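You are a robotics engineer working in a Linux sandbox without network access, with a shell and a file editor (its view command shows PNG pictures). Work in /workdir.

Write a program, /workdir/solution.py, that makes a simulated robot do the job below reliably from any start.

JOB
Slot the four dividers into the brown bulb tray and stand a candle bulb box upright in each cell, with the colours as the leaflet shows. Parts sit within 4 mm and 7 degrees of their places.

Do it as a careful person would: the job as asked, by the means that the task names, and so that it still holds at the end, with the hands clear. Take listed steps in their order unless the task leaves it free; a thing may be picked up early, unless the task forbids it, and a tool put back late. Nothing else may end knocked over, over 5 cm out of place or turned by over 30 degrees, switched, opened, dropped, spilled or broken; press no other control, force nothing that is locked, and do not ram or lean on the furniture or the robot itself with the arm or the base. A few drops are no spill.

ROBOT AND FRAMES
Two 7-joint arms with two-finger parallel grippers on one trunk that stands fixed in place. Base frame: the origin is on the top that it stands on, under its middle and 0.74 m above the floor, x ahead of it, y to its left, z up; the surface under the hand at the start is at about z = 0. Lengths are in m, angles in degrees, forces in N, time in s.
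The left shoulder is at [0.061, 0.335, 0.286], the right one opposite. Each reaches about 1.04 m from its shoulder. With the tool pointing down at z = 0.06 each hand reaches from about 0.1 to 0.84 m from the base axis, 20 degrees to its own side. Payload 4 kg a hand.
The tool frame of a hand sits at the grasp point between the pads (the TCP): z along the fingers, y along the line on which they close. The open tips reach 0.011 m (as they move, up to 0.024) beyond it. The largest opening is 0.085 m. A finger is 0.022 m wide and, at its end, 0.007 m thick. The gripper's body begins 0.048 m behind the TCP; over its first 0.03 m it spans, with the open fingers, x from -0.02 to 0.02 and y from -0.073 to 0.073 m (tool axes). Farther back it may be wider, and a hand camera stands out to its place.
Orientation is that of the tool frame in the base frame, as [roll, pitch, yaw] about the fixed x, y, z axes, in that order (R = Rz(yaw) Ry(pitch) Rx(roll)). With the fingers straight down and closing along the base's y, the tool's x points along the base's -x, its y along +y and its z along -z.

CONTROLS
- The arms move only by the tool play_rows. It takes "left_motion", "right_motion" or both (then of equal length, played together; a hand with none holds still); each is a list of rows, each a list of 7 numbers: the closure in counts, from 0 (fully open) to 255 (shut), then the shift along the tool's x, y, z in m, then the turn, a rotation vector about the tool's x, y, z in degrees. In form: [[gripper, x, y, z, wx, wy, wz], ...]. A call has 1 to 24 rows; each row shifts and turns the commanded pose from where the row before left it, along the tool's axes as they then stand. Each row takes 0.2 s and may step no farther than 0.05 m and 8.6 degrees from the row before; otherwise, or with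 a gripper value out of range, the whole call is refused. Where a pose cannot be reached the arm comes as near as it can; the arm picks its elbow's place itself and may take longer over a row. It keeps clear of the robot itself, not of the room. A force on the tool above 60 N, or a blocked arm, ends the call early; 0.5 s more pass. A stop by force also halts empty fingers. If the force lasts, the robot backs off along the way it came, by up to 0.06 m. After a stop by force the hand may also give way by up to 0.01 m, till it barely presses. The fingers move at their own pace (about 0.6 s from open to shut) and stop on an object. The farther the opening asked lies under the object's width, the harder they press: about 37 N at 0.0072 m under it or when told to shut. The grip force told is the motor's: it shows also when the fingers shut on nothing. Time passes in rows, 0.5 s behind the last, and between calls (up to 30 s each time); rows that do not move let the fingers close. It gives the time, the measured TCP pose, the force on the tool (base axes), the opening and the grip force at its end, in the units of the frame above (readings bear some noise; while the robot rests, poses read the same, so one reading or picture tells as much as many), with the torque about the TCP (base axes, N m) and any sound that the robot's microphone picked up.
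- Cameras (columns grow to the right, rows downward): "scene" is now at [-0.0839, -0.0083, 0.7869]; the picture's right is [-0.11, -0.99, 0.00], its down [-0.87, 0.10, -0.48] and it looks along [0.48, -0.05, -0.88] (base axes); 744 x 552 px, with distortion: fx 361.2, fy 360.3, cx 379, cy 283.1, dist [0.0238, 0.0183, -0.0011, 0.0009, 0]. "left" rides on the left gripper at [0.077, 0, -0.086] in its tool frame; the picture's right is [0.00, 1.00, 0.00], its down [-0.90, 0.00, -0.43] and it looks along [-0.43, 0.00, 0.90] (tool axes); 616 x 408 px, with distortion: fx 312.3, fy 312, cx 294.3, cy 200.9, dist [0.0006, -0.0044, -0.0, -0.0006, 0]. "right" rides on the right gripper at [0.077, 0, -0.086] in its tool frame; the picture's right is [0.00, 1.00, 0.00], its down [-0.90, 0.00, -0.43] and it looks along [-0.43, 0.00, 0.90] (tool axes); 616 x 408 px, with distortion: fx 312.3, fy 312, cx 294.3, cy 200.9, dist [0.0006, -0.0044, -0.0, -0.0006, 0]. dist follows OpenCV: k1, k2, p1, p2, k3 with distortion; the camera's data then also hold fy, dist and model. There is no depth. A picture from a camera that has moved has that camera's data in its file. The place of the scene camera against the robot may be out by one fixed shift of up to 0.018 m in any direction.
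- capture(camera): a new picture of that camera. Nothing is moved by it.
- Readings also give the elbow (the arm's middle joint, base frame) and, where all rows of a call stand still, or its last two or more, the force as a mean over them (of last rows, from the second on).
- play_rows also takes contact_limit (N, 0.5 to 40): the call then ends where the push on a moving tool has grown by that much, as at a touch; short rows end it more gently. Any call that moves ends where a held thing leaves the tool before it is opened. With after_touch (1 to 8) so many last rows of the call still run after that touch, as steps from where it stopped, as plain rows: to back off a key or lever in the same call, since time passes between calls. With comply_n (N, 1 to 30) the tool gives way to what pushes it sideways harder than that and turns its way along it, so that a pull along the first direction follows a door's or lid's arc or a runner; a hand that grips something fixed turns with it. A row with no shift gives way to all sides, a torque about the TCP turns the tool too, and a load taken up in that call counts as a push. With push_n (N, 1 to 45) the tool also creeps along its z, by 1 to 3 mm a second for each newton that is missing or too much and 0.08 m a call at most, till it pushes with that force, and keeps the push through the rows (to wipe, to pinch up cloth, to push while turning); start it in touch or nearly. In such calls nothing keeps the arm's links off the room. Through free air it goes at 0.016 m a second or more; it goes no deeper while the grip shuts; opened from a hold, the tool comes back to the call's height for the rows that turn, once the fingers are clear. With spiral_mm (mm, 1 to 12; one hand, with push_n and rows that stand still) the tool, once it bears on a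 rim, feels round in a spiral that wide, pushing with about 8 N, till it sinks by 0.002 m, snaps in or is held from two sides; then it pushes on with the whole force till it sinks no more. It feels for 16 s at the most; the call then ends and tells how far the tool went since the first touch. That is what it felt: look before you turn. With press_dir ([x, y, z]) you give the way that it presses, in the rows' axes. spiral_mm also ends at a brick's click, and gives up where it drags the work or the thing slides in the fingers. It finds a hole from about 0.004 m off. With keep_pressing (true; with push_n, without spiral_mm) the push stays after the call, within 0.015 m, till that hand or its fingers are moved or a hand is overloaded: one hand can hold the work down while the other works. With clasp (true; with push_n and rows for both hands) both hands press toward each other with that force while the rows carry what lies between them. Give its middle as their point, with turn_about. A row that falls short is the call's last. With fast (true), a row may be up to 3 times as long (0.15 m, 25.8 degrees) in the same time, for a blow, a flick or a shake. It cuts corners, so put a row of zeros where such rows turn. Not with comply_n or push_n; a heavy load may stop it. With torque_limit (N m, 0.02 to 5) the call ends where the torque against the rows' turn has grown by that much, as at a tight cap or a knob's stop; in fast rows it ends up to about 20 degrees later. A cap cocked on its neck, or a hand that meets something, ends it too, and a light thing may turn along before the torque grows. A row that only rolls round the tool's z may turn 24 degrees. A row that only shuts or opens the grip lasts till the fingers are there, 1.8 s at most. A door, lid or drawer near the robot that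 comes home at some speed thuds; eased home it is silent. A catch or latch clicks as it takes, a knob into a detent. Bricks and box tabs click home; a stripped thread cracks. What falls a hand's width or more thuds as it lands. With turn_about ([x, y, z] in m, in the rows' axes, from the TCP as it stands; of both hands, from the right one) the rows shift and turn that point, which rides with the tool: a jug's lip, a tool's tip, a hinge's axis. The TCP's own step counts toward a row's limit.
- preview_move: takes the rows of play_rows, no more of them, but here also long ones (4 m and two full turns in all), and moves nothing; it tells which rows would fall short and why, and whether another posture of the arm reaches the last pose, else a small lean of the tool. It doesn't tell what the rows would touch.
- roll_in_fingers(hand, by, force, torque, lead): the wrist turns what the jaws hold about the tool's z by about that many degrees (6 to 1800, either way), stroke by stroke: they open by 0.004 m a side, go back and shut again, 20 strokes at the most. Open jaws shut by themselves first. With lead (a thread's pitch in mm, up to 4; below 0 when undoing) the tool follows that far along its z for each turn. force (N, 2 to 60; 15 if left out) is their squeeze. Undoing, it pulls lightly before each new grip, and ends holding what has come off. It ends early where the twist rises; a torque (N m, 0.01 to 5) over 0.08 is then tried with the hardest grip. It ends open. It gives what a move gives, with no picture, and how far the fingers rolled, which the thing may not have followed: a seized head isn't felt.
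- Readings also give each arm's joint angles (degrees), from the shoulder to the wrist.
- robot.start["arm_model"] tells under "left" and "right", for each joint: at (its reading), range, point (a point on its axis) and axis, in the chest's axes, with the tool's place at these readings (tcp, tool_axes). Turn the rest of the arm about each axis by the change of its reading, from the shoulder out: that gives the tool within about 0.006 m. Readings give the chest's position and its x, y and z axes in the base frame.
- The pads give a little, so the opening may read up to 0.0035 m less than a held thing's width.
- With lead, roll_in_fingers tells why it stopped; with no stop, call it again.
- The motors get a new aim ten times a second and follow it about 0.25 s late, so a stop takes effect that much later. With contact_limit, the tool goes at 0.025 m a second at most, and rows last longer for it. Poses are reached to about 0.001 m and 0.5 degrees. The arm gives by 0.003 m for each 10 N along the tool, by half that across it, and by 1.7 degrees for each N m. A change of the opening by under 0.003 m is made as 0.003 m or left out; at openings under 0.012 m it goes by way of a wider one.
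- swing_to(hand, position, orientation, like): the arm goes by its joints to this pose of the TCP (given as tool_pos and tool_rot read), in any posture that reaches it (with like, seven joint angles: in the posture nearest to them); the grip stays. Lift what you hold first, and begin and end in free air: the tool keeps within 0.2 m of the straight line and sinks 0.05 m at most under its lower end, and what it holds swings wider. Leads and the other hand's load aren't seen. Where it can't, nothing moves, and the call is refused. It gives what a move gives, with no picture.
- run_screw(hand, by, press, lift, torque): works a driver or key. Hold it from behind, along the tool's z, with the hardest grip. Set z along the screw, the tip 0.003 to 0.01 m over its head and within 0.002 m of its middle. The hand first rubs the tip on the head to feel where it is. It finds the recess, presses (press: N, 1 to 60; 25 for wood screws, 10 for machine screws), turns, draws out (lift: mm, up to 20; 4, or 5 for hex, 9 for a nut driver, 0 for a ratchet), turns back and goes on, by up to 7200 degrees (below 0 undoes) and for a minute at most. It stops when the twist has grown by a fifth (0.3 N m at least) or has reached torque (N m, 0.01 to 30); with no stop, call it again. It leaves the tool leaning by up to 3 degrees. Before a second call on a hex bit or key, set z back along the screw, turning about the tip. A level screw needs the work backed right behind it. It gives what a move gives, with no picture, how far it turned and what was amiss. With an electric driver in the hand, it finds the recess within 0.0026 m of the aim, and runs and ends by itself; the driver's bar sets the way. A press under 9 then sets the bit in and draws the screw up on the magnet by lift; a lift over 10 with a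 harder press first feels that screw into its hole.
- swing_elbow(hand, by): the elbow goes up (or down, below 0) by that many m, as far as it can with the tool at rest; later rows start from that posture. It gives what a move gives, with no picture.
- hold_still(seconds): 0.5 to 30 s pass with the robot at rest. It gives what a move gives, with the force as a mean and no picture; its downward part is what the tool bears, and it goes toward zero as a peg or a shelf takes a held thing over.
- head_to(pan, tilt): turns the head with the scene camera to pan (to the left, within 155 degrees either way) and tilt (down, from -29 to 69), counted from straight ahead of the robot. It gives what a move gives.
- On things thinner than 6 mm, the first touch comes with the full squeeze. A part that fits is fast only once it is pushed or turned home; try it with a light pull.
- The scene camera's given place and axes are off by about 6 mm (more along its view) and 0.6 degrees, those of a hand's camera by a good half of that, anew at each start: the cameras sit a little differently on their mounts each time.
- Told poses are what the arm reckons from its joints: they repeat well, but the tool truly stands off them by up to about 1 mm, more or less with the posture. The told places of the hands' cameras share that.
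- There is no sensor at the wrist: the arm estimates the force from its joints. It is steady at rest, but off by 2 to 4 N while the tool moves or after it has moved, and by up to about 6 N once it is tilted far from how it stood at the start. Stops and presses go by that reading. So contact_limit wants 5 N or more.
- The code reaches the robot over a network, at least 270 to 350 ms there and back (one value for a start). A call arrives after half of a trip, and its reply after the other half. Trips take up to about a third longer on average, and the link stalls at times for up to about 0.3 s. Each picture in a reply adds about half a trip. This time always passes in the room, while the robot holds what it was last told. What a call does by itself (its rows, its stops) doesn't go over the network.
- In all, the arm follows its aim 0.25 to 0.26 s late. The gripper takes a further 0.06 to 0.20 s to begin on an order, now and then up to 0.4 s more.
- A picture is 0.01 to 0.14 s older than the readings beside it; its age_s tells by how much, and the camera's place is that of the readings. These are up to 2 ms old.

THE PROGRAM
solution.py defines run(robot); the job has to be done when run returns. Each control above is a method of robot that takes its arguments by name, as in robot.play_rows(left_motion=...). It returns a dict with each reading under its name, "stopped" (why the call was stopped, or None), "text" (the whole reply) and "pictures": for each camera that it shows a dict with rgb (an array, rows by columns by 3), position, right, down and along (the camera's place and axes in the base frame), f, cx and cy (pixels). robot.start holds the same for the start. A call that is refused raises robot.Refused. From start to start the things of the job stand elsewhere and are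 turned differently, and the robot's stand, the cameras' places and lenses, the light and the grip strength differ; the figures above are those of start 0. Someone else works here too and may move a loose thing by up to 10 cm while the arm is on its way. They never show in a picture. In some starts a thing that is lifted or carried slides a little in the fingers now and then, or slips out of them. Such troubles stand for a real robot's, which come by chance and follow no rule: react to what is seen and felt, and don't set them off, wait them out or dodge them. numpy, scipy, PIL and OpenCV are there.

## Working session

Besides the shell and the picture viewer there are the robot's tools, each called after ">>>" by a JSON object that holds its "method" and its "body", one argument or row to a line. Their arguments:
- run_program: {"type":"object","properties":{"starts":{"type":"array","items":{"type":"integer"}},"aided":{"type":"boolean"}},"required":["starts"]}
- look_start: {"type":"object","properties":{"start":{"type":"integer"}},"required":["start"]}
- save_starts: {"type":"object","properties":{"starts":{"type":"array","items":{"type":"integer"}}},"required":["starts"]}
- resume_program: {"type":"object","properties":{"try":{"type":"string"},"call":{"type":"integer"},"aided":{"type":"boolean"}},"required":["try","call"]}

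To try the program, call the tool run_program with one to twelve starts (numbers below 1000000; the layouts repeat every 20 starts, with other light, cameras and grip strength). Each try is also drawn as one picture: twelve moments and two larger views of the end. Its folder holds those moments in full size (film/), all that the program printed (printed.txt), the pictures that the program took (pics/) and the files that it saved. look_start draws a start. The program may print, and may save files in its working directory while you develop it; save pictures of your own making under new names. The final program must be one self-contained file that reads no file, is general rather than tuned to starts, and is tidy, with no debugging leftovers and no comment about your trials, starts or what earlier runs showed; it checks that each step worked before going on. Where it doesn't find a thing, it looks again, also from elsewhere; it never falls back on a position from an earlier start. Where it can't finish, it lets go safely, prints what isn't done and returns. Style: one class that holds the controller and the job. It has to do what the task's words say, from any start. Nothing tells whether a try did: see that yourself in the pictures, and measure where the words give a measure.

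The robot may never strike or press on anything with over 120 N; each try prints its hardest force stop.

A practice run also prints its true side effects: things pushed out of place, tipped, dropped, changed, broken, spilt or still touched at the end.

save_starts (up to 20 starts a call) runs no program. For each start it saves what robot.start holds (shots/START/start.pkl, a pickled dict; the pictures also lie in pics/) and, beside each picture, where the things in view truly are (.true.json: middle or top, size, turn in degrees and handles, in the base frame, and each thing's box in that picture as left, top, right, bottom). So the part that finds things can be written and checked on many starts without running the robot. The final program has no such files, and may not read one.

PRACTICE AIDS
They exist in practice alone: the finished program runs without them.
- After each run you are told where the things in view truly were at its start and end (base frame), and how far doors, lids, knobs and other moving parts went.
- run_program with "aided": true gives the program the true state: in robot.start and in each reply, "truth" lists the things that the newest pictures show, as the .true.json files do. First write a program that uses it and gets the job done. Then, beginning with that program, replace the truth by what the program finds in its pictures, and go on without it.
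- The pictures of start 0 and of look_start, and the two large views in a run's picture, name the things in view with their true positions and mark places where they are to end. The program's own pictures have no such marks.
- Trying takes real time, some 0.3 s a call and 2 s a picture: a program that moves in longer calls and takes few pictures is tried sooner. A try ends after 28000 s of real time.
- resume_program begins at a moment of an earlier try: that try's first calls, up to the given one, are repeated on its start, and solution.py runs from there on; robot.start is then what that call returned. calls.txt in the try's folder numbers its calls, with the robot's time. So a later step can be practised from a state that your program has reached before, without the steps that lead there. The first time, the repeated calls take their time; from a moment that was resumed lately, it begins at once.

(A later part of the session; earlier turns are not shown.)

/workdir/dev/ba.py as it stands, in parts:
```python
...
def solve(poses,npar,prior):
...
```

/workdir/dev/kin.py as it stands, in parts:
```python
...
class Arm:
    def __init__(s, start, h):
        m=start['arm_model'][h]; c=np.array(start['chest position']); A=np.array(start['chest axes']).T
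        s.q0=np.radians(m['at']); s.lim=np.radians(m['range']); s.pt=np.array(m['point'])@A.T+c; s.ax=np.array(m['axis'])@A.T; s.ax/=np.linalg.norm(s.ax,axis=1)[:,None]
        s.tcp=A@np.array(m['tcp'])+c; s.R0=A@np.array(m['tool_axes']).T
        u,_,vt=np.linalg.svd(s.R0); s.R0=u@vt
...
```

View /workdir/v/a.png

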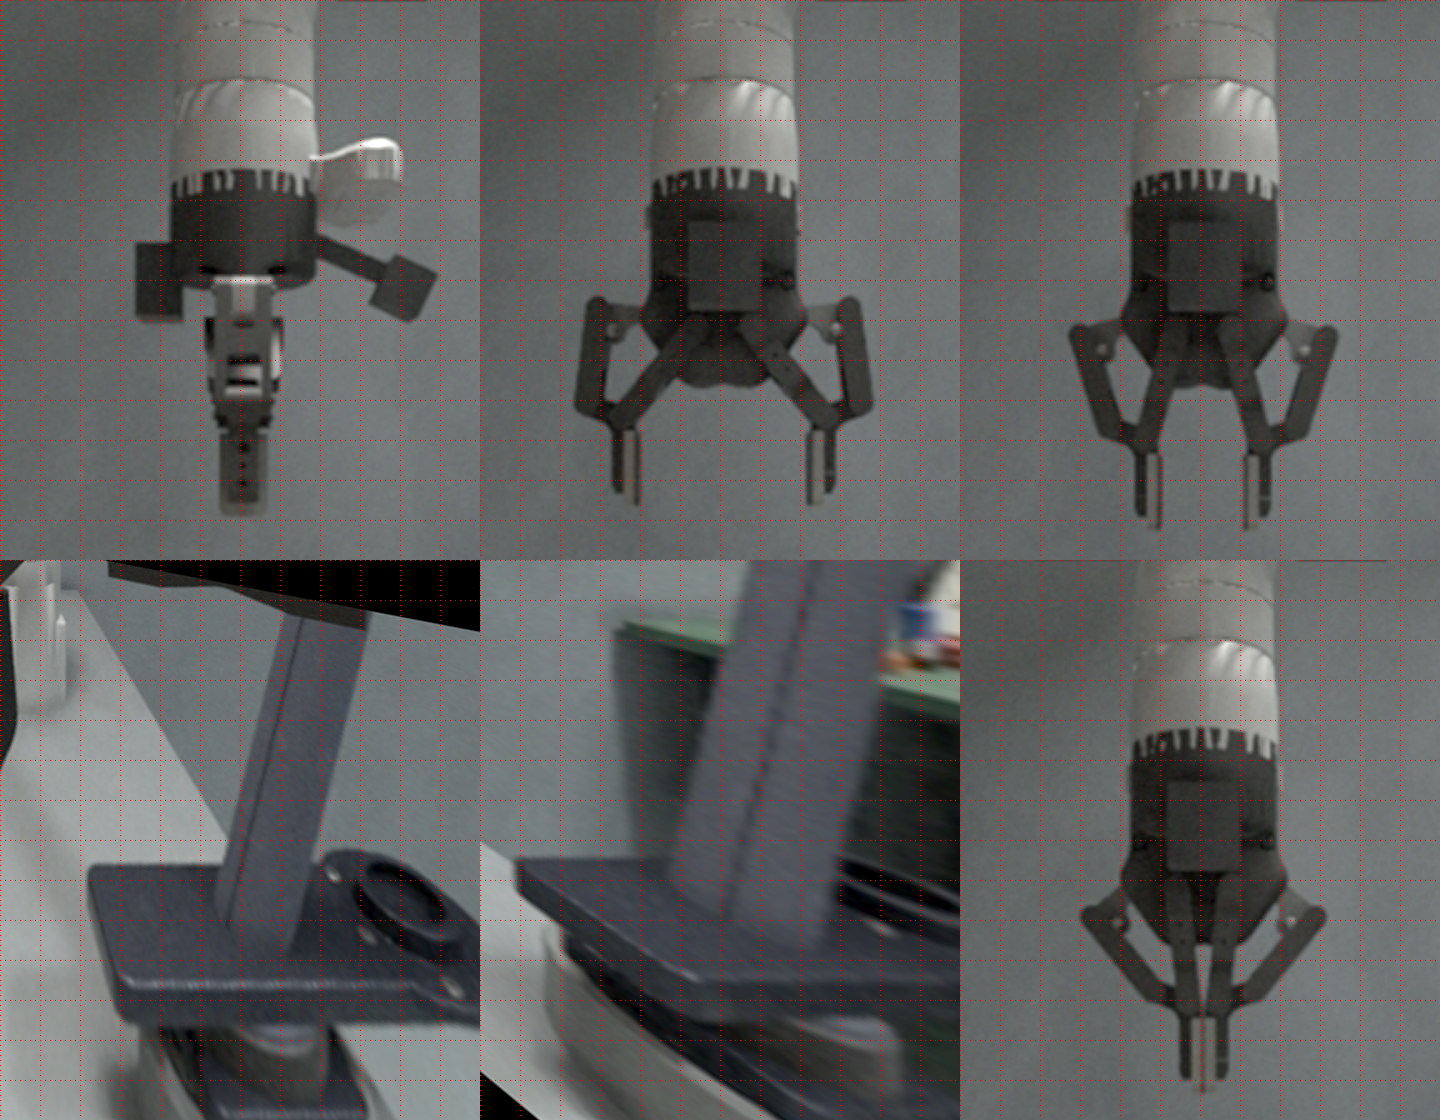

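```bash
cd /workdir; mkdir -p src; cat > src/00_head.py <<'E'
"""Slot four dividers into the bulb tray and stand a candle bulb box in each cell.

Lengths are in metres and angles in radians unless a name or a call says degrees.
A pose is a 4 x 4 matrix in the base frame.
"""
import itertools
from types import SimpleNamespace as Record

import cv2
import numpy as np
from scipy import ndimage
from scipy.spatial.transform import Rotation

HANDS = ("left", "right")
UP = np.array([0.0, 0.0, 1.0])

# The parts. The tray's frame lies on the bench under its middle, y along its length.
BOX = np.array([0.038, 0.038, 0.100])
CARD = 0.003
DIVIDER_HEIGHT = 0.058
DIVIDER_LENGTH = {"long": 0.191, "short": 0.082}
TRAY = np.array([0.0915, 0.179, 0.071])
TRAY_FLOOR = 0.012
BOARD = np.array([0.145, 0.235, 0.009])
PITCH = np.array([0.0445, 0.044])
RACK = np.array([0.100, 0.160, 0.026])
RACK_FLOOR = 0.010
LEAFLET = np.array([0.420, 0.193, 0.265])
LEAFLET_LEAN = np.radians(27)

# The robot.
FULL_OPENING = 0.085
WRIST_TO_TCP = 0.3095
UPPER_ARM, FOREARM = 0.4208, 0.3143


class Trouble(Exception):
    """A step did not work out; the caller looks again and retries."""


def pose(position=(0, 0, 0), turn=(0, 0, 0)):
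    """A pose from a position and a rotation vector or matrix."""
    result = np.eye(4)
    result[:3, 3] = position
    result[:3, :3] = turn if np.ndim(turn) == 2 else Rotation.from_rotvec(turn).as_matrix()
    return result


def upright(x, y, z, yaw):
    return pose((x, y, z), (0, 0, yaw))


def inverse(frame):
    return pose(-frame[:3, :3].T @ frame[:3, 3], frame[:3, :3].T)


def apply(frame, points):
    return np.asarray(points) @ frame[:3, :3].T + frame[:3, 3]


def shifted(frame, shift):
    return pose(frame[:3, 3] + shift, frame[:3, :3])


def heading(frame):
    return np.arctan2(frame[1, 0], frame[0, 0])


def turn_of(frame):
    return Rotation.from_matrix(frame[:3, :3]).as_rotvec()


def tool_down(position, facing, lean=0.0):
    """Fingers down, the camera looking towards `facing`, the tips leaning that way by `lean`."""
    return pose(position, (0, 0, facing)) @ pose(turn=(0, np.pi - lean, 0))


def tip_reach(opening):
    """How far the finger tips stand beyond the TCP."""
    return 0.0255 - 0.0135 * (opening / FULL_OPENING) ** 2.7


def spin(axis, angles):
    """Rotation matrices about one unit axis, one for each angle."""
    k = np.cross(np.eye(3), axis)
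    angles = np.asarray(angles)[..., None, None]
    return np.eye(3) + np.sin(angles) * k + (1 - np.cos(angles)) * (k @ k)


def unit(vectors):
    return vectors / np.linalg.norm(vectors, axis=-1, keepdims=True)


def wrapped(angle, period=2 * np.pi):
    return (angle + period / 2) % period - period / 2


E
cat > src/20_arm.py <<'E'
    # ------------------------------------------------------------------ arm model

    def read_arm_model(self, hand):
        start = self.robot.start
        model = start["arm_model"][hand]
        chest = pose(start["chest position"], np.array(start["chest axes"]).T)
        points, axes = apply(chest, model["point"]), unit(np.array(model["axis"]) @ chest[:3, :3].T)
        tool_axes = Rotation.from_matrix(np.array(model["tool_axes"]).T).as_matrix()
        tool = chest @ pose(model["tcp"], tool_axes)
        links = [UP, points[3] - points[1], points[5] - points[3], tool[:3, 2]]
        signs = np.ones(7)
        signs[::2] = [np.sign(axis @ link) for axis, link in zip(axes[::2], links)]
        return Record(at=np.radians(model["at"]), limits=np.radians(model["range"]), points=points,
                      axes=axes, tool=tool, signs=signs,
                      shoulder=np.r_[points[0, :2], points[1, 2]])

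    def forward(self, hand, joints):
        """Tool poses, joint points and joint axes for rows of joint angles."""
        arm = self.arms[hand]
        turn, shift = np.tile(np.eye(3), (len(joints), 1, 1)), np.zeros((len(joints), 3))
        points, axes = [], []
        for i, (point, axis) in enumerate(zip(arm.points, arm.axes)):
            points.append(turn @ point + shift)
            axes.append(turn @ axis)
            turn = turn @ spin(axis, joints[:, i] - arm.at[i])
            shift = points[-1] - turn @ point
        tools = np.tile(np.eye(4), (len(joints), 1, 1))
        tools[:, :3, :3], tools[:, :3, 3] = turn, shift
        return tools @ arm.tool, np.stack(points, 1), np.stack(axes, 1)

    def track(self, hand, joints, goals, steps=4):
        """The least change of each posture that brings the tool to its goal, and whether it does."""
        goals = np.broadcast_to(goals, (len(joints), 4, 4))
        for _ in range(steps):
            tools, points, axes = self.forward(hand, joints)
            turn = goals[:, :3, :3] @ tools[:, :3, :3].swapaxes(1, 2)
            error = np.c_[goals[:, :3, 3] - tools[:, :3, 3], Rotation.from_matrix(turn).as_rotvec()]
            jacobian = np.concatenate([np.cross(axes, tools[:, None, :3, 3] - points), axes], 2)
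            normal = jacobian.swapaxes(1, 2) @ jacobian + 1e-5 * np.eye(6)
            change = (jacobian @ np.linalg.solve(normal, error[..., None]))[..., 0]
            joints = joints + np.clip(change, -0.3, 0.3)
        return joints, np.abs(error).max(1) < 0.002

    def postures(self, hand, goal):
        """Elbow-up postures for a tool pose, and how far the elbow is swung aside in each."""
        arm = self.arms[hand]
        swivel = np.radians([0, 10, -10, 20, -20, 35, -35, 50, -50])
        span = goal[:3, 3] - WRIST_TO_TCP * goal[:3, 2] - arm.shoulder
        reach = np.linalg.norm(span)
        if not 0.2 < reach < UPPER_ARM + FOREARM - 0.01:
            return np.zeros((0, 7)), np.zeros(0)
        along = (reach ** 2 + UPPER_ARM ** 2 - FOREARM ** 2) / (2 * reach)
        aside = spin(unit(span), swivel) @ unit(UP - span * span[2] / reach ** 2)
        elbow = along * unit(span) + np.sqrt(UPPER_ARM ** 2 - along ** 2) * aside
        upper, hinge = unit(elbow), unit(np.cross(elbow, span))
        shoulder = np.stack([np.cross(hinge, upper), hinge, upper], 2)
        bend = np.arccos(np.sum(upper * unit(span - elbow), 1))
        wrist = (shoulder @ spin((0, 1, 0), bend)).swapaxes(1, 2) @ goal[:3, :3]
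        first, last = (self.ball_joint(m) for m in (shoulder, wrist))
        angles = np.c_[first, bend, last + [0, 0, np.pi]]
        joints, reached = self.track(hand, wrapped(angles * arm.signs), goal, steps=6)
        return wrapped(joints[reached]), swivel[reached]

    @staticmethod
    def ball_joint(turns):
        """Roll, pitch and roll angles of rotations, on the branch that twists the arm least."""
        first = np.arctan2(turns[:, 1, 2], turns[:, 0, 2])
        pitch = np.arccos(np.clip(turns[:, 2, 2], -1, 1))
        last = np.arctan2(turns[:, 2, 1], -turns[:, 2, 0])
        return np.c_[first, pitch, last]

E
python3 - <<'E'
s=open('/workdir/src/20_arm.py').read()
a=s.index("        first, last = (self.ball_joint")
b=s.index("        joints, reached = self.track(hand, wrapped")
s=s[:a]+"""        first, last = roll_pitch_roll(shoulder), roll_pitch_roll(wrist)
        twisted = np.abs(first[:, 2]) > np.pi / 2
        first[twisted] = first[twisted] * [1, -1, 1] + [np.pi, 0, np.pi]
        angles = np.c_[first, bend, last + [0, 0, np.pi]]
"""+s[b:s.index("    @staticmethod\n    def ball_joint")]
s+='''    def joint_room(self, hand, joints):
        """The least angle that is left to any joint's limit."""
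        low, high = self.arms[hand].limits.T
        room = np.minimum(joints - low, high - joints)
        return (room - np.radians([5, 5, 5, 2, 5, 3, 10])).min(-1)

    # ------------------------------------------------------------------ clearance

    def hand_spheres(self, opening, load=None):
        """Spheres (x, y, z, radius) in the tool frame that cover the hand and what it holds."""
        tip, pad = tip_reach(opening), opening / 2
        side = [(x, pad + 0.007, tip - z, 0.008) for x in (-0.005, 0.005) for z in (0.007, 0.019, 0.031)]
        side += [(0, pad + 0.014, tip - 0.052, 0.018), (0, 0.04 + pad / 2.3, -0.048, 0.02),
                 (0, 0.05, -0.072, 0.02), (0.058, 0.022, -0.15, 0.03)]
        spheres = side + [(x, -y, z, r) for x, y, z, r in side]
        spheres += [(0, 0, -0.072, 0.028), (-0.04, 0, -0.1, 0.027), (0.082, 0, -0.096, 0.022),
                    (0.05, 0, -0.11, 0.015)]
        spheres += [(0, 0, -z, 0.042) for z in np.arange(0.12, 0.27, 0.035)]
        if load is not None:
            radius = max(load.size.min() / 2, 0.008) * 1.2
            grid = [np.linspace(-1, 1, int(s / 0.03) + 1) * (s / 2 - 0.008) * (s > 0.04) for s in load.size]
            spheres += [(*p, radius) for p in apply(load.in_hand, list(itertools.product(*grid)))]
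        return np.array(spheres)

    def body_spheres(self, hand, joints, opening, load=None):
        """Centres and radii of the spheres of the hand, forearm and upper arm, in that order."""
        tools, points, _ = self.forward(hand, joints)
        spheres = self.hand_spheres(opening, load)
        centres = [spheres[:, :3] @ tools[:, :3, :3].swapaxes(1, 2) + tools[:, None, :3, 3]]
        radii = [spheres[:, 3]]
        for near, far, count, radius in ((5, 3, 8, 0.058), (3, 1, 10, 0.062)):
            share = np.linspace(0, 1, count)[:, None]
            centres.append(points[:, None, near] * (1 - share) + points[:, None, far] * share)
            radii.append(np.full(count, radius))
        return np.concatenate(centres, 1), np.concatenate(radii), len(spheres)

    def obstacles(self, ignore=()):
        """Blocks (pose, size) that stand for the room, the mast and the things on the bench."""
        blocks = [(pose((0.3, 0, -0.5)), (3, 4, 1)),
                  (pose((0, self.wall - 0.5, 0)), (4, 1.04, 4)),
                  (pose((0, 0, 0.05)), (0.15, 0.065, 0.1)), (pose((0, 0, 0.03)), (0.1, 0.1, 0.06)),
                  (pose((-0.04, 0, 0.42), (0, -0.13, 0)), (0.08, 0.06, 0.7)),
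                  (pose((-0.09, 0, 0.8)), (0.2, 0.2, 0.15))]
        if self.leaflet is not None:
            sheet = self.leaflet @ pose(turn=(0, LEAFLET_LEAN, 0)) @ pose((0.035, 0, 0.15))
            blocks.append((sheet, (0.09, LEAFLET[0] + 0.02, 0.32)))
            blocks.append((self.leaflet @ pose((0.16, 0, 0.13)), (0.08, LEAFLET[0] + 0.02, 0.28)))
        if self.tray is not None and "tray" not in ignore:
            blocks.append((self.tray @ pose((0, 0, TRAY[2] / 2)), TRAY))
            blocks.append((self.tray @ pose((0, 0, 0.012)), (*BOARD[:2], 0.024)))
        if self.rack is not None and "rack" not in ignore:
            blocks.append((self.rack @ pose((0, 0, RACK[2] / 2)), RACK))
        things = self.boxes + self.dividers + list(self.seated.values())
        return blocks + [(t.pose, t.size) for t in things if not any(t is other for other in ignore)]

    def clearance(self, hand, joints, opening, load=None, ignore=()):
        """The least gap between the arm and anything else, for each row of joint angles."""
        centres, radii, in_hand = self.body_spheres(hand, joints, opening, load)
        gaps = np.full(len(joints), np.inf)
        for frame, size in self.obstacles(ignore):
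            beyond = np.abs(apply(inverse(frame), centres)) - np.asarray(size) / 2
            distance = np.linalg.norm(np.maximum(beyond, 0), axis=2) + np.minimum(beyond.max(2), 0)
            gaps = np.minimum(gaps, (distance - radii).min(1))
        for arm in self.arms.values():
            offset = centres[:, :in_hand] - arm.shoulder
            offset[..., 2] = np.maximum(offset[..., 2], 0)
            girth = np.where(centres[:, :in_hand, 2] > 0.17, 0.075, 0.052)
            gaps = np.minimum(gaps, (np.linalg.norm(offset, axis=2) - girth - radii[:in_hand]).min(1))
        own_upper_arm = centres[:, :in_hand, None] - centres[:, None, -10:]
        gaps = np.minimum(gaps, (np.linalg.norm(own_upper_arm, axis=3).min(2) - 0.06 - radii[:in_hand]).min(1))
        other = self.other(hand)
        others, sizes, _ = self.body_spheres(other, self.joints(other)[None], self.opening[other],
                                             self.load[other])
        apart = np.linalg.norm(centres[:, :, None] - others[0], axis=3) - radii[:, None] - sizes
        return np.minimum(gaps, apart.min((1, 2)) - 0.02)

    def plan(self, hand, path, opening, load=None, ignore=()):
        """The best posture at the first of these tool poses from which the arm can follow them all.

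        Gives its joints, the least gap on the way and a cost, or None.
        """
        joints, swivel = self.postures(hand, path[-1])
        good = np.ones(len(joints), bool)
        gaps, room = np.full(len(joints), np.inf), np.full(len(joints), np.inf)
        for goal in self.waypoints(path[::-1], 0.025):
            if not good.any():
                return None
            joints, reached = self.track(hand, joints, goal)
            room = np.minimum(room, self.joint_room(hand, joints))
            gaps = np.minimum(gaps, self.clearance(hand, joints, opening, load, ignore))
            good &= reached & (room > 0) & (gaps > 0)
        if not good.any():
            return None
        travel = np.abs(joints - self.joints(hand)).max(1)
        cost = (0.6 * np.abs(swivel) + 0.08 * travel + 100 * np.maximum(0.012 - gaps, 0)
                + 15 * np.maximum(0.04 - gaps, 0) + 3 * np.maximum(0.1 - room, 0))
        best = np.argmin(np.where(good, cost, np.inf))
        return Record(hand=hand, joints=joints[best], path=path, gap=gaps[best], cost=cost[best])

    @staticmethod
    def waypoints(path, step, turn_step=0.14):
        """Poses along straight lines through the path, no farther apart than the steps."""
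        points = [path[0]]
        for a, b in zip(path, path[1:]):
            shift, turn = b[:3, 3] - a[:3, 3], turn_of(inverse(a) @ b)
            count = int(max(np.linalg.norm(shift) / step, np.linalg.norm(turn) / turn_step)) + 1
            points += [shifted(a @ pose(turn=turn * i / count), shift * i / count)
                       for i in range(1, count + 1)]
        return points

    def route(self, hand, goal):
        """Postures through which the arm can swing to the goal posture without touching anything."""
        start = self.joints(hand)
        opening, load = self.opening[hand], self.load[hand]
        needed = min(0.02, self.clearance(hand, np.array([start, goal]), opening, load).min() - 0.003)

        def raised(joints, height):
            tool = self.forward(hand, joints[None])[0][0]
            inward = (self.arms[hand].shoulder + [0.25, 0, 0] - tool[:3, 3]) * [1, 1, 0]
            return self.track(hand, joints[None], shifted(tool, height * (UP + inward)), 8)[0][0]

        def clear(a, b):
            way = np.linspace(a, b, int(np.abs(b - a).max() / 0.06) + 2)
            return (self.clearance(hand, way, opening, load).min() >= needed
                    and self.joint_room(hand, b) > -0.03)

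        options = [[]]
        for height in (0.06, 0.15):
            over_start, over_goal = raised(start, height), raised(goal, height)
            options += [[over_goal], [over_start], [over_start, over_goal]]
        for share in (0.5, 0.0, 1.0):
            middle = np.r_[self.high_posture(hand)[:6], start[6] + share * (goal[6] - start[6])]
            options += [[middle], [over_start, middle, over_goal]]
        for vias in options:
            stops = [start] + vias + [goal]
            if all(clear(a, b) for a, b in zip(stops, stops[1:])):
                return stops[1:]
        return None

    def high_posture(self, hand):
        """A posture with the hand high and near its own shoulder."""
        shoulder = self.arms[hand].shoulder
        place = (shoulder[0] + 0.25, 0.8 * shoulder[1], 0.42)
        return self.postures(hand, tool_down(place, np.pi))[0][0]

'''
open('/workdir/src/20_arm.py','w').write(s)
h=open('/workdir/src/00_head.py').read()
h+='''def roll_pitch_roll(turns):
    """The angles about z, y and z again that make up each rotation matrix."""
    return np.c_[np.arctan2(turns[:, 1, 2], turns[:, 0, 2]), np.arccos(np.clip(turns[:, 2, 2], -1, 1)),
                 np.arctan2(turns[:, 2, 1], -turns[:, 2, 0])]


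'''
open('/workdir/src/00_head.py','w').write(h)
E
cat > src/10_init.py <<'E'
class BulbTrayJob:
    """The controller of both arms and the job that they do."""

    def __init__(self, robot):
        self.robot = robot
        self.readings = robot.start
        self.arms = {hand: self.read_arm_model(hand) for hand in HANDS}
        self.aim = {hand: self.tool(hand) for hand in HANDS}
        self.opening = {hand: FULL_OPENING for hand in HANDS}
        self.closure = {hand: 0 for hand in HANDS}
        self.load = {hand: None for hand in HANDS}
        self.wall = self.arms["right"].shoulder[1] - 0.15
        self.tray = self.rack = self.leaflet = None
        self.boxes, self.dividers, self.seated = [], [], {}

E
cat > src/30_move.py <<'E'
    # ------------------------------------------------------------------ moving

    @staticmethod
    def other(hand):
        return HANDS[1 - HANDS.index(hand)]

    def tool(self, hand):
        turn = Rotation.from_euler("xyz", self.readings[f"{hand}_tool_rot"], degrees=True)
        return pose(self.readings[f"{hand}_tool_pos"], turn.as_matrix())

    def joints(self, hand):
        return np.radians(self.readings[f"{hand}_joint angles"])

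    def take_reply(self, hand, reply, aim):
        """Notes a move's readings; gives the reason for which it stopped early, or None."""
        self.readings = reply
        astray = np.linalg.norm(self.tool(hand)[:3, 3] - aim[:3, 3]) > 0.004
        self.aim[hand] = self.tool(hand) if reply["stopped"] or astray else aim
        return reply["stopped"] or ("fell short" if astray else None)

    def move(self, hand, *path, step=0.025, **options):
        """Moves the tool along straight lines; gives the reason for an early stop, or None."""
        points = self.waypoints([self.aim[hand], *path], step)
        for first in range(0, len(points) - 1, 24):
            part = points[first:first + 25]
            changes = [inverse(a) @ b for a, b in zip(part, part[1:])]
            rows = [[self.closure[hand], *c[:3, 3].tolist(), *np.degrees(turn_of(c)).tolist()]
                    for c in changes]
            reply = self.robot.play_rows(**{f"{hand}_motion": rows}, **options)
            stop = self.take_reply(hand, reply, part[-1])
            if stop:
                return stop
        return None

    def grip(self, hand, opening):
        """Drives the fingers to an opening; gives the opening that they reach."""
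        self.closure[hand] = int(round(255 * (1 - opening / FULL_OPENING)))
        rows = [[self.closure[hand], 0, 0, 0, 0, 0, 0]] * 2
        self.take_reply(hand, self.robot.play_rows(**{f"{hand}_motion": rows}), self.aim[hand])
        self.opening[hand] = self.readings[f"{hand}_grip_width"]
        return self.opening[hand]

    def swing(self, hand, goal):
        """Swings the arm to a posture, in pieces short enough to keep to the checked way."""
        stops = self.route(hand, goal)
        if stops is None:
            raise Trouble(f"no clear way for the {hand} arm")
        for stop in stops:
            start = self.joints(hand)
            pieces = int((np.abs(stop - start) / np.radians([50, 40, 50, 50, 60, 50, 150])).max()) + 1
            for joints in np.linspace(start, stop, pieces + 1)[1:]:
                tool = self.forward(hand, joints[None])[0][0]
                angles = Rotation.from_matrix(tool[:3, :3]).as_euler("xyz", degrees=True)
                try:
                    reply = self.robot.swing_to(hand=hand, position=tool[:3, 3].tolist(),
                                                orientation=angles.tolist(),
                                                like=np.degrees(joints).tolist())
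                except self.robot.Refused as refusal:
                    raise Trouble(f"the {hand} arm cannot swing: {refusal}") from None
                reason = self.take_reply(hand, reply, tool)
                if reason:
                    raise Trouble(f"the {hand} arm stopped: {reason}")

    def go(self, hand, goal):
        """Swings the tool to a pose in free air, in the best posture for it."""
        plan = self.plan(hand, [goal], self.opening[hand], self.load[hand])
        if plan is None:
            raise Trouble(f"the {hand} hand cannot reach {np.round(goal[:3, 3], 2)}")
        self.swing(hand, plan.joints)

    def park(self, hand):
        """Takes the hand up and to its own side, out of the other's way."""
        shoulder = self.arms[hand].shoulder
        place = np.array([shoulder[0] + 0.27, shoulder[1] * (1.15 if hand == "left" else 1.0), 0.38])
        if np.linalg.norm(self.tool(hand)[:3, 3] - place) > 0.02:
            plans = [self.plan(hand, [tool_down(place, facing)], self.opening[hand], self.load[hand])
                     for facing in np.radians([-90, -40, 40, 90, 180])]
            self.swing(hand, self.cheapest(plans, f"the {hand} arm has no place to wait").joints)

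    @staticmethod
    def cheapest(plans, complaint):
        plans = [plan for plan in plans if plan is not None]
        if not plans:
            raise Trouble(complaint)
        return min(plans, key=lambda plan: plan.cost)

E
cat > dev/truth.py <<'E'
import json, pickle, numpy as np
def truth(i):
    T={}
    for c in ['scene','left','right']:
        for t in json.load(open(f'/workdir/shots/{i}/pics/000_{c}.true.json'))['things']: T[(t['name'],tuple(t['centre']))]=t
    return list(T.values())
def start(i): return pickle.load(open(f'/workdir/shots/{i}/start.pkl','rb'))
E
cat > dev/t5.py <<'E'
import sys,time; sys.path.insert(0,'dev')
from truth import *
exec(''.join(open('src/'+f).read() for f in ['00_head.py','10_init.py','20_arm.py','30_move.py']))
for i in range(20):
    st=start(i); j=BulbTrayJob(Record(start=st)); T=truth(i)
    j.readings=dict(st)
    for t in T:
        c,y=t['centre'],np.radians(t['yaw'])
        if 'leaflet' in t['name']: j.leaflet=upright(c[0],c[1],0,y+np.pi/2)@pose((-0.0965,0,0))
        elif 'tray' in t['name']: j.tray=upright(c[0],c[1],0,0); j.wall=c[1]-0.595
        elif 'box' in t['name']: j.boxes.append(Record(pose=upright(*c,y),size=BOX))
    print(i,'start clear',[j.clearance(h,j.joints(h)[None],0.085).round(3) for h in HANDS], end=' ')
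    j.readings['left_joint angles']=np.degrees(j.postures('left',tool_down((0.33,0.38,0.38),1.5))[0][0])
    t0=time.time(); out=[]
    for b in j.boxes:
        res=None
        for lean in (0,12,-12,24,-24,36,-36,48,-48):
            ps=[]
            for k in range(4):
                g=tool_down(b.pose[:3,3]+[0,0,0.05-0.008],heading(b.pose)+k*np.pi/2,np.radians(lean))@pose((0,0,-0.012))
                ps.append(j.plan('right',[shifted(g,[0,0,0.13]),g],0.056,ignore=[b]))
            ps=[p for p in ps if p]
            if ps: p=min(ps,key=lambda p:p.cost); res=(lean,len(ps),round(p.gap*1000)); break
        out.append(res if res and res[0]==0 and res[2]>8 else (b.pose[:2,3].tolist(),res))
    print([o for o in out if len(o)==2],round(time.time()-t0,1))
E
python3 dev/t5.py
```

```text
0 start clear [array([0.183]), array([0.019])] [([0.173, -0.401], (24, 2, 18))] 0.7
1 start clear [array([0.155]), array([0.12])] [([0.229, -0.331], (12, 1, 53)), ([0.138, -0.268], (24, 1, 6)), ([0.042, -0.092], (0, 1, 3))] 0.6
2 start clear [array([0.111]), array([0.111])] [([0.086, -0.216], (24, 1, 24)), ([0.142, -0.41], (24, 1, 13)), ([0.154, -0.161], (12, 2, 42))] 0.6
3 start clear [array([0.164]), array([0.103])] [([0.229, -0.236], (12, 2, 65))] 0.7
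4 start clear [array([0.166]), array([0.166])] [] 0.6
5 start clear [array([0.18]), array([0.091])] [([0.189, -0.19], (12, 1, 16))] 0.6
6 start clear [array([0.176]), array([0.035])] [([0.183, -0.39], (24, 2, 35))] 0.7
7 start clear [array([0.195]), array([0.14])] [([0.25, -0.274], (12, 2, 51))] 0.6
8 start clear [array([0.182]), array([0.084])] [([0.111, -0.18], (12, 1, 41)), ([0.184, -0.324], (24, 1, 28))] 0.6
9 start clear [array([0.175]), array([0.057])] [([0.164, -0.247], (24, 1, 39)), ([0.24, -0.434], (12, 2, 42))] 0.6
10 start clear [array([0.156]), array([0.083])] [([0.241, -0.256], (12, 2, 38))] 0.6
11 start clear [array([0.181]), array([0.041])] [([0.102, -0.249], None)] 0.7
12 start clear [array([-0.012]), array([0.073])] [([-0.03, -0.27], (36, 1, 2)), ([0.236, -0.221], (12, 2, 14)), ([0.154, -0.222], (24, 2, 25)), ([0.224, -0.348], (12, 1, 50))] 0.6
13 start clear [array([0.078]), array([0.102])] [([0.165, -0.39], (24, 2, 15)), ([0.166, -0.3], (24, 1, 17))] 0.6
14 start clear [array([0.166]), array([0.163])] [([0.205, -0.39], (24, 2, 41)), ([0.213, -0.193], (12, 2, 43))] 0.7
15 start clear [array([0.138]), array([0.084])] [([0.151, -0.257], (24, 1, 24)), ([0.382, -0.235], (0, 4, 8)), ([0.194, -0.362], (24, 1, 45))] 0.6
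16 start clear [array([0.081]), array([0.152])] [([0.242, -0.402], (12, 2, 80)), ([0.133, -0.227], (24, 1, 28))] 0.6
17 start clear [array([0.078]), array([0.102])] [([0.139, -0.391], None), ([0.128, -0.158], (12, 2, 46)), ([0.591, -0.351], (12, 1, 4))] 0.7
18 start clear [array([0.182]), array([0.132])] [([0.582, -0.18], (12, 1, 3)), ([0.174, -0.309], (24, 1, 23)), ([0.175, -0.43], (24, 1, 46))] 0.6
19 start clear [array([0.142]), array([0.139])] [([0.063, -0.184], (24, 2, 37)), ([0.226, -0.214], (12, 2, 47))] 0.7
```

```bash
cd /workdir; cat > dev/t6.py <<'E'
import sys,time; sys.path.insert(0,'dev')
from truth import *
exec(''.join(open('src/'+f).read() for f in ['00_head.py','10_init.py','20_arm.py','30_move.py']))
np.set_printoptions(suppress=True,linewidth=200)
for i,xy in [(11,(0.102,-0.249)),(17,(0.139,-0.391)),(12,(-0.03,-0.27)),(1,(0.138,-0.268))]:
    st=start(i); j=BulbTrayJob(Record(start=st)); T=truth(i)
    j.readings=dict(st)
    for t in T:
        c,y=t['centre'],np.radians(t['yaw'])
        if 'leaflet' in t['name']: j.leaflet=upright(c[0],c[1],0,y+np.pi/2)@pose((-0.0965,0,0))
        elif 'tray' in t['name']: j.tray=upright(c[0],c[1],0,0); j.wall=c[1]-0.595
        elif 'box' in t['name'] and tuple(c[:2])==xy: j.boxes.append(Record(pose=upright(*c,y),size=BOX))
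    j.readings['left_joint angles']=np.degrees(j.postures('left',tool_down((0.33,0.38,0.38),1.5))[0][0])
    b=j.boxes[0]; print(i,xy)
    for lean in (24,30,36,44,55,65,-24,-30,-36,-44,-55,-65):
        for k in range(4):
            g=tool_down(b.pose[:3,3]+[0,0,0.05-0.008],heading(b.pose)+k*np.pi/2,np.radians(lean))@pose((0,0,-0.012))
            q,sw=j.postures('right',g)
            if len(q)==0: continue
            room=j.joint_room('right',q); gap=j.clearance('right',q,0.05,ignore=[b]); m=np.argmax(np.minimum(room*0.2,gap))
            if min(room[m]*0.2,gap[m])>-0.02:
                p=[j.plan('right',[shifted(g,d),g],0.05,ignore=[b]) for d in ([0,0,0.13],[0,0,0.07],-0.08*g[:3,2]+[0,0,0.04])]
                print('  ',lean,k,np.degrees(q[m]).round(),np.degrees(sw[m]).round(),'room',np.degrees(room[m]).round(1),'gap',gap[m].round(3),[x and x.gap.round(3) for x in p])
E
python3 dev/t6.py
```

```text
11 (0.102, -0.249)
   24 2 [-17.  45. -80. 146.  36.  49. -80.] 50.0 room -3.4 gap -0.004 [None, None, None]
   24 3 [ 36.  46. -80. 146.  44.  63. -50.] 50.0 room -3.0 gap -0.004 [None, None, None]
   30 2 [-16.  49. -75. 143.  33.  53. -73.] 50.0 room 0.4 gap 0.005 [None, None, np.float64(0.005)]
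   30 3 [ 42.  49. -75. 142.  42.  67. -50.] 50.0 room 0.8 gap 0.006 [None, None, np.float64(0.002)]
   36 2 [ 31.  27.   0. 140. -11.  48.  -4.] 0.0 room 2.6 gap 0.006 [None, None, np.float64(0.006)]
   36 3 [121.  31.  39. 141.  -6.  47.  31.] -20.0 room 2.1 gap -0.003 [None, None, None]
   44 2 [ -7.  48. -51. 134.  17.  56. -46.] 35.0 room 8.9 gap 0.006 [None, None, np.float64(0.006)]
   55 2 [-11.  64. -58. 127.  23.  68. -56.] 50.0 room 15.7 gap 0.007 [None, None, np.float64(0.007)]
   65 2 [  9.  56. -24. 122.   2.  68. -22.] 20.0 room 21.0 gap 0.007 [None, None, np.float64(0.007)]
   -30 0 [ 14.  24. -24. 144.  -2.  42. 160.] 10.0 room -0.5 gap -0.016 [None, None, None]
   -30 1 [ 109.   23.   24.  144.    2.   43. -160.] -10.0 room -1.4 gap -0.017 [None, None, None]
   -36 0 [ -9.  42. -57. 139.  20.  50. 129.] 35.0 room 3.9 gap -0.008 [None, None, None]
   -36 1 [ 46.  53. -71. 138.  40.  71. 131.] 50.0 room 4.6 gap -0.008 [None, None, None]
   -44 0 [  66.   45.   53.  137.  -31.   67. -146.] -35.0 room 6.3 gap 0.006 [None, None, np.float64(0.006)]
   -55 0 [  68.   61.   60.  130.  -33.   82. -134.] -50.0 room 12.9 gap 0.007 [None, None, np.float64(0.007)]
   -65 0 [ -9.  71. -53. 121.  20.  74. 128.] 50.0 room 21.6 gap 0.007 [None, None, np.float64(0.007)]
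17 (0.139, -0.391)
   24 1 [-107.   46.  -79.  143.   37.   54.  -74.] 50.0 room -0.4 gap 0.004 [None, None, None]
   24 2 [-57.  46. -81. 147.  46.  65. -45.] 50.0 room -3.8 gap 0.003 [None, None, None]
   30 1 [-100.   39.  -61.  140.   24.   50.  -52.] 35.0 room 3.4 gap 0.016 [None, np.float64(0.004), np.float64(0.016)]
   30 2 [-50.  49. -76. 143.  44.  69. -46.] 50.0 room -0.3 gap 0.01 [None, None, None]
   36 1 [-86.  34. -37. 136.  10.  51. -30.] 20.0 room 6.9 gap 0.022 [None, np.float64(0.005), np.float64(0.011)]
   36 2 [-39.  42. -57. 140.  38.  63. -33.] 35.0 room 3.2 gap 0.01 [None, None, np.float64(0.01)]
   44 1 [-72.  37. -17. 131.   0.  56. -14.] 10.0 room 11.6 gap 0.022 [None, np.float64(0.007), None]
   44 2 [ -9.  36. -17. 136.  22.  56.  -8.] 10.0 room 7.1 gap 0.01 [None, None, np.float64(0.01)]
   55 1 [-21.  62.  60. 126. -31.  83.  46.] -50.0 room 16.6 gap -0.015 [None, None, None]
   55 2 [  6.  44.   0. 130.  14.  61.   2.] 0.0 room 13.3 gap 0.011 [None, None, np.float64(0.011)]
   65 2 [-21.  63. -40. 123.  31.  82. -32.] 35.0 room 20.2 gap 0.011 [None, None, np.float64(0.011)]
   -24 0 [-57.  46. -81. 147.  46.  65. 135.] 50.0 room -3.8 gap -0.015 [None, None, None]
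   -30 0 [-45.  39. -62. 143.  40.  59. 147.] 35.0 room -0.4 gap -0.005 [None, None, None]
   -30 3 [ -12.   36.   65.  143.  -31.   58. -143.] -35.0 room 0.5 gap -0.011 [None, None, None]
   -36 0 [-45.  53. -71. 140.  43.  73. 134.] 50.0 room 3.3 gap 0.001 [None, None, np.float64(0.001)]
   -36 3 [ -30.   32.   38.  138.  -22.   56. -160.] -20.0 room 4.9 gap 0.0 [None, np.float64(0.0), np.float64(0.0)]
   -44 0 [-20.  40. -32. 135.  29.  60. 161.] 20.0 room 3.9 gap 0.01 [None, None, np.float64(0.01)]
   -44 3 [-83.  40. -32. 131.   8.  57. 154.] 20.0 room 11.4 gap 0.017 [None, np.float64(0.007), None]
   -55 0 [  46.   61.   61.  131.  -20.   64. -122.] -50.0 room 11.8 gap 0.011 [None, None, np.float64(0.011)]
   -55 3 [ -21.   62.   60.  126.  -31.   83. -134.] -50.0 room 16.6 gap -0.015 [None, None, None]
   -65 0 [-21.  63. -40. 123.  31.  82. 148.] 35.0 room 16.7 gap 0.011 [None, None, np.float64(0.011)]
12 (-0.03, -0.27)
   24 1 [ 67.  46. -80. 144.  36.  50. -81.] 50.0 room -1.2 gap 0.012 [None, None, None]
   24 2 [121.  36. -67. 143.  39.  56. -35.] 35.0 room -0.1 gap 0.013 [None, None, None]
   30 1 [ 73.  39. -61. 141.  21.  47. -57.] 35.0 room 2.4 gap 0.015 [None, np.float64(0.003), None]
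   30 2 [127.  40. -61. 139.  37.  60. -35.] 35.0 room 3.7 gap 0.023 [np.float64(0.002), np.float64(0.008), np.float64(0.023)]
   36 1 [163.  49.  74. 140. -38.  73.  45.] -50.0 room 3.1 gap -0.006 [None, None, None]
   36 2 [133.  43. -56. 136.  35.  64. -34.] 35.0 room 7.5 gap 0.025 [np.float64(0.002), np.float64(0.009), np.float64(0.025)]
   44 2 [161.  37. -17. 131.  18.  59.  -8.] 10.0 room 8.7 gap 0.025 [np.float64(0.002), np.float64(0.01), np.float64(0.025)]
   55 2 [145.  56. -44. 124.  30.  77. -32.] 35.0 room 19.2 gap 0.026 [np.float64(0.003), np.float64(0.012), np.float64(0.026)]
   65 2 [159.  57. -24. 118.  21.  78. -17.] 20.0 room 10.8 gap 0.026 [np.float64(0.003), np.float64(0.013), np.float64(0.026)]
   -24 0 [132.  26. -48. 143.  30.  48. 161.] 20.0 room -0.4 gap -0.01 [None, None, None]
   -24 3 [ 82.  26. -48. 145.   9.  39. 138.] 20.0 room -1.6 gap -0.006 [None, None, None]
   -30 0 [127.  39. -61. 139.  37.  60. 145.] 35.0 room 3.7 gap -0.001 [None, None, None]
   -30 3 [ 85.  30. -42. 141.   7.  43. 144.] 20.0 room 2.0 gap 0.001 [None, np.float64(0.001), None]
   -36 0 [133.  43. -56. 136.  35.  64. 146.] 35.0 room 7.5 gap 0.009 [np.float64(0.002), np.float64(0.009), np.float64(0.009)]
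   -36 3 [ 163.   49.   74.  140.  -38.   73. -135.] -50.0 room 3.1 gap -0.005 [None, None, None]
   -44 0 [139.  48. -50. 131.  33.  70. 147.] 35.0 room 12.5 gap 0.024 [np.float64(0.002), np.float64(0.01), np.float64(0.024)]
   -55 0 [137.  65. -58. 124.  35.  85. 136.] 50.0 room 19.4 gap 0.026 [np.float64(0.003), np.float64(0.012), np.float64(0.026)]
   -65 0 [141.  71. -53. 118.  33.  91. 137.] 50.0 room 23.0 gap 0.026 [np.float64(0.003), np.float64(0.013), np.float64(0.026)]
1 (0.138, -0.268)
   24 2 [ -9.  47. -79. 142.  40.  61. -60.] 50.0 room 0.9 gap 0.006 [np.float64(0.006), np.float64(0.006), np.float64(0.006)]
   30 2 [ -6.  50. -74. 138.  38.  65. -57.] 50.0 room 5.0 gap 0.019 [np.float64(0.012), np.float64(0.018), np.float64(0.019)]
   36 1 [-35.  28. -21. 146. -13.  39. -19.] 10.0 room -3.3 gap -0.005 [None, None, None]
   36 2 [ -3.  54. -70. 134.  36.  68. -55.] 50.0 room 9.0 gap 0.031 [np.float64(0.012), np.float64(0.019), np.float64(0.031)]
   44 1 [-22.  33.   0. 142. -21.  48.  -2.] 0.0 room 0.6 gap -0.001 [None, None, None]
   44 2 [ 55.  36.  17. 131.  -6.  59.  12.] -10.0 room 12.4 gap 0.035 [np.float64(0.012), np.float64(0.02), np.float64(0.035)]
   44 3 [ 74.  47. -52. 145.  43.  64. -36.] 35.0 room -1.9 gap -0.015 [None, None, None]
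   55 1 [-15.  44.  15. 136. -26.  59.  11.] -10.0 room 6.5 gap 0.005 [None, None, None]
   55 2 [ 74.  54.  45. 124. -19.  72.  36.] -35.0 room 18.8 gap 0.036 [np.float64(0.013), np.float64(0.022), np.float64(0.036)]
   55 3 [146.  53.  46. 141.  -7.  47.  45.] -35.0 room 1.9 gap -0.011 [None, None, None]
   65 1 [ 11.  68.  54. 132. -37.  87.  46.] -50.0 room 11.4 gap -0.002 [None, None, None]
   65 2 [ 71.  61.  41. 118. -17.  79.  34.] -35.0 room 25.0 gap 0.036 [np.float64(0.013), np.float64(0.024), np.float64(0.036)]
   -30 0 [ 25.  26. -23. 139.  11.  48. 168.] 10.0 room -2.5 gap -0.014 [None, None, None]
   -36 0 [ -3.  54. -70. 134.  36.  68. 125.] 50.0 room 9.0 gap -0.0 [None, None, None]
   -36 3 [-35.  28. -21. 146. -13.  39. 161.] 10.0 room -3.3 gap -0.008 [None, None, None]
   -44 0 [  87.   55.   67.  132.  -28.   71. -126.] -50.0 room 11.4 gap 0.018 [np.float64(0.012), np.float64(0.018), np.float64(0.018)]
   -44 1 [ 135.   37.   34.  147.    7.   39. -151.] -20.0 room -4.1 gap -0.015 [None, None, None]
   -44 3 [   2.   37.   34.  143.  -33.   57. -160.] -20.0 room -0.3 gap -0.001 [None, None, None]
   -55 0 [  74.   54.   45.  124.  -19.   72. -144.] -35.0 room 18.8 gap 0.036 [np.float64(0.013), np.float64(0.022), np.float64(0.036)]
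   -55 1 [ 146.   53.   46.  141.   -7.   47. -135.] -35.0 room 1.9 gap -0.011 [None, None, None]
   -55 3 [  16.   61.   61.  138.  -39.   82. -134.] -50.0 room 5.5 gap 0.005 [None, None, None]
   -65 0 [ 16.  63. -40. 116.  21.  81. 147.] 35.0 room 18.0 gap 0.036 [np.float64(0.013), np.float64(0.024), np.float64(0.036)]
   -65 3 [  11.   68.   54.  132.  -37.   87. -134.] -50.0 room 11.4 gap -0.002 [None, None, None]
```

```bash
cd /workdir; cat > dev/aided1.py <<'E'

import pickle, time
class Aided(BulbTrayJob):
    log=[]
    def snap(s,cam,tag):
        r=s.robot.capture(camera=cam); s.truth=r['truth']
        p=dict(r['pictures'][cam]); p['rgb']=cv2.imencode('.png',p['rgb'])[1]
        s.log.append(dict(tag=tag,cam=cam,pic=p,truth=r['truth'],read={k:v for k,v in s.readings.items() if k not in('pictures','truth')}))
        s.update(r['truth']); return r['truth']
    def update(s,T):
        for t in T:
            c,y=np.array(t['centre']),np.radians(t['yaw']); n=t['name']
            if 'tray leaflet' in n: s.leaflet=upright(c[0],c[1],0,y+np.pi/2)@pose((-0.0965,0,0))
            elif 'bulb tray' in n: s.tray=upright(c[0],c[1],0,y+np.pi/2); s.wall=c[1]-0.595
            elif 'rack' in n: s.rack=upright(c[0],c[1],0,y)
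        for t in T:
            c,y=np.array(t['centre']),np.radians(t['yaw']); n=t['name']
            if ('box' in n or ' divider' in n) and c[2]<0.052 and np.abs(apply(inverse(s.tray),c)[:2]/TRAY[:2]).max()>0.5:
                L=s.boxes if 'box' in n else s.dividers; kind=n.split()[0]
                m=[b for b in L if b.kind==kind and np.linalg.norm(b.pose[:3,3]-c)<0.015]
                if m: m[0].pose=upright(*c,y)
                else:
                    if getattr(s,'ready',0): print('NEW/MOVED',t)
                    L.append(Record(kind=kind,pose=upright(*c,y),size=BOX if 'box' in n else np.array([DIVIDER_LENGTH[kind],CARD,DIVIDER_HEIGHT])))
    def held(s,h,tag):
        T=s.snap(h,tag); tool=s.tool(h); ld=s.load[h]
        T=[t for t in T if t['name'].startswith(ld.kind)]
        exp=(tool@ld.in_hand)[:3,3]
        t=min(T,key=lambda t:np.linalg.norm(np.array(t['centre'])-exp),default=None)
        if t: print('   ',tag,'off(tool,mm)',(tool[:3,:3].T@(np.array(t['centre'])-exp)*1000).round(1),t['centre'],t['yaw'],t['tilt'],'w',s.readings[h+'_grip_width'],s.readings[h+'_grasp_force'],'t',s.readings['clock'])
        return t
    def chk(s,r,what):
        if r: print('STOP',what,r,s.readings['text'][-300:])
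        return r
    def pick(s,h,thing,grasps,opening,close):
        L=s.boxes if thing.size is BOX else s.dividers
        s.grip(h,opening); plans=[]
        for g,extra in grasps:
            G=thing.pose@g
            for d in ([0,0,0.1],-0.09*G[:3,2]+[0,0,0.04]):
                p=s.plan(h,[shifted(G,d),G],opening,ignore=[thing])
                if p: p.cost+=extra; p.g=g; plans.append(p); break
        p=s.cheapest(plans,'no grasp'); s.swing(h,p.joints); s.chk(s.move(h,p.path[0]),'hover')
        for tag in ('hover','near'):
            T=s.snap(h,tag+' '+thing.kind)
            if not any(t['name'].startswith(thing.kind) and np.linalg.norm(np.array(t['centre'])-thing.pose[:3,3])<0.015 for t in T):
                L.remove(thing); s.snap('scene','lost'); s.move(h,p.path[0]); raise Trouble('gone at '+tag)
            G=thing.pose@p.g
            s.chk(s.move(h,shifted(G,0.45*(p.path[0][:3,3]-p.path[1][:3,3])) if tag=='hover' else G,step=0.015),'down')
        w=s.grip(h,close); thing.in_hand=inverse(s.tool(h))@thing.pose; thing.in_hand[1,3]=0
        L[:]=[x for x in L if x is not thing]; s.load[h]=thing; s.held(h,'gripped')
        r=s.chk(s.move(h,shifted(s.aim[h],[0,0,0.01]),shifted(p.path[0],[0,0,0.025])),'lift'); s.held(h,'lifted')
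        if r: raise Trouble(r)
        return p
    def put(s,h,targets,hover,above,stop,opening,ignore):
        ld=s.load[h]; plans=[]
        for T in targets:
            G=T@inverse(ld.in_hand); p=s.plan(h,[shifted(G,[0,0,hover]),shifted(G,[0,0,stop])],s.opening[h],ignore=ignore)
            if p: p.T=T; plans.append(p)
        p=s.cheapest(plans,'no place'); s.swing(h,p.joints); s.move(h,p.path[0]); t=s.held(h,'carried')
        G=p.T@inverse(ld.in_hand); s.chk(s.move(h,shifted(G,[0,0,above])),'above'); s.held(h,'above')
        print('    err',((s.tool(h)@ld.in_hand)[:3,3]-p.T[:3,3]).round(4))
        r=s.move(h,shifted(G,[0,0,stop]),contact_limit=8,step=0.01); print('    down',r,((s.tool(h)@ld.in_hand)[:3,3]-p.T[:3,3]).round(4),s.readings[h+'_ft_force'])
        s.held(h,'in'); s.grip(h,opening); s.load[h]=None
        s.chk(s.move(h,shifted(s.aim[h],[0,0,0.07])),'up'); T=s.snap(h,'after '+ld.kind)
        t=min(T,key=lambda t:np.linalg.norm(np.array(t['centre'])-p.T[:3,3])); print('    placed',t['name'],(np.array(t['centre'])-p.T[:3,3]).round(4),t['yaw'],t['tilt'])
        ld.pose=p.T
    def job(s):
        s.update(s.robot.start['truth'])
        for h in HANDS:
            t=s.tool(h); s.move(h,shifted(t,[0,0,max(0.01,0.37-t[2,3])]))
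        for h in HANDS: s.park(h)
        s.readings=s.robot.head_to(pan=-15,tilt=62); s.snap('scene','scene')
        for h in ('right','left'):
            for x,y,z,f,l in [(0,0,0.26,0,0),(0,0,0.15,0,0),(0,0,0.16,-90,0),(0,0,0.15,180,0),(0,0,0.16,90,0),(0,0,0.2,90,20)]:
                try: s.go(h,s.tray@tool_down((x,y,z),np.radians(f),np.radians(l))); s.snap(h,'cal')
                except Trouble as e: print(e)
            if h=='right':
                for T in [s.leaflet@tool_down((-0.1,-0.13,0.24),0,0.3),tool_down((0.3,-0.2,0.36),0.0),tool_down((0.33,-0.3,0.36),-1.57),tool_down((0.3,-0.33,0.36),-2.6),tool_down((0.28,-0.1,0.36),3.14)]:
                    try: s.go(h,T); s.snap(h,'survey')
                    except Trouble as e: print(e)
                s.park(h)
        h='left'; s.go(h,tool_down(s.rack[:3,3]+[0,0,0.26],0.9)); s.snap(h,'rack'); s.ready=1
        for kind,y in (('long',0),('short',0),('short',1),('short',-1)):
          for att in range(3):
            try:
                d=[d for d in s.dividers if d.kind==kind][-1]; print(kind)
                gs=[(tool_down((sx*(0.022 if kind=='short' else 0),0,0.029-0.022+0.025),f,0),0) for f,sx in ((0,1),(np.pi,-1))]
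                s.pick(h,d,gs,0.02,0)
                Ts=[s.tray@upright(0,y*PITCH[1],TRAY_FLOOR+0.029,a+(np.pi/2 if kind=='long' else 0)) for a in (0,np.pi)]
                s.put(h,Ts,0.1,0.064,-0.003,0.014,['tray']); break
            except Trouble as e:
                print('TROUBLE',e,s.readings['text'][-300:]); s.snap(h,'trouble'); s.snap('scene','trouble')
                if s.load[h]: return
        s.park(h); h='right'
        col=[['orange','blue','blue','green'],['green','blue','blue','orange']]
        for r,c in [(0,0),(0,1),(0,2),(0,3),(1,0),(1,2),(1,1),(1,3)]:
          for att in range(4):
            try:
                b=max([b for b in s.boxes if b.kind==col[r][c]],key=lambda b:min(0.3,np.linalg.norm(b.pose[:2,3]-[0.06,-0.33]))); print(r,c,b.kind,b.pose[:3,3])
                drop=r==1 and c in(1,3); depth=0.018 if drop else 0.028
                gs=[(tool_down((0,0,0.05-depth+0.012),k*np.pi/2,np.radians(l))@pose((0,0,-0.0118)),abs(l)/10+3*(l!=0)) for k in range(4) for l in (0,12,24,32,40,-40)]
                p=s.pick(h,b,gs,0.056,0.0355)
                if abs(p.g[2,2])<0.99:
                    spots=[np.array([x,y]) for x in np.arange(0.2,0.45,0.03) for y in np.arange(-0.35,-0.05,0.03) if np.hypot(x-0.06,y+0.33)>0.27 and abs(y-s.tray[1,3])>0.17]
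                    sp=max(spots,key=lambda q:min([0.12]+[np.linalg.norm(q-o.pose[:2,3]) for o in s.boxes]))
                    s.put(h,[upright(*sp,0.05,k*np.pi/4) for k in range(8)],0.12,0.01,-0.002,0.056,[]); s.snap('scene','staged'); continue
                Ts=[s.tray@upright((0.5-r)*PITCH[0],(c-1.5)*PITCH[1],TRAY_FLOOR+0.05,k*np.pi/2) for k in range(4)]
                Ts=[T for T in Ts if (abs((T@inverse(b.in_hand))[0,1])>0.7)==(r==0)]
                s.put(h,Ts,0.115,0.064,depth+0.002 if drop else -0.003,0.046,['tray']+list(s.seated.values())); s.seated[r,c]=b; break
            except Trouble as e:
                print('TROUBLE',e,s.readings['text'][-300:]); s.snap(h,'trouble'); s.snap('scene','trouble')
                if s.load[h]: return
        s.go(h,s.tray@tool_down((0,0,0.22),0,0)); s.snap(h,'final'); s.park(h)
def run(robot):
    j=Aided(robot); t=time.time()
    try: j.job()
    finally: pickle.dump(j.log,open('log.pkl','wb')); print('real',time.time()-t)
E
cat src/00_head.py src/10_init.py src/20_arm.py src/30_move.py dev/aided1.py > solution.py; sed -i 's/L.remove(thing)/L[:]=[x for x in L if x is not thing]/' solution.py dev/aided1.py; python3 -c "import ast;ast.parse(open('solution.py').read())"
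```

```text
(no output)
```

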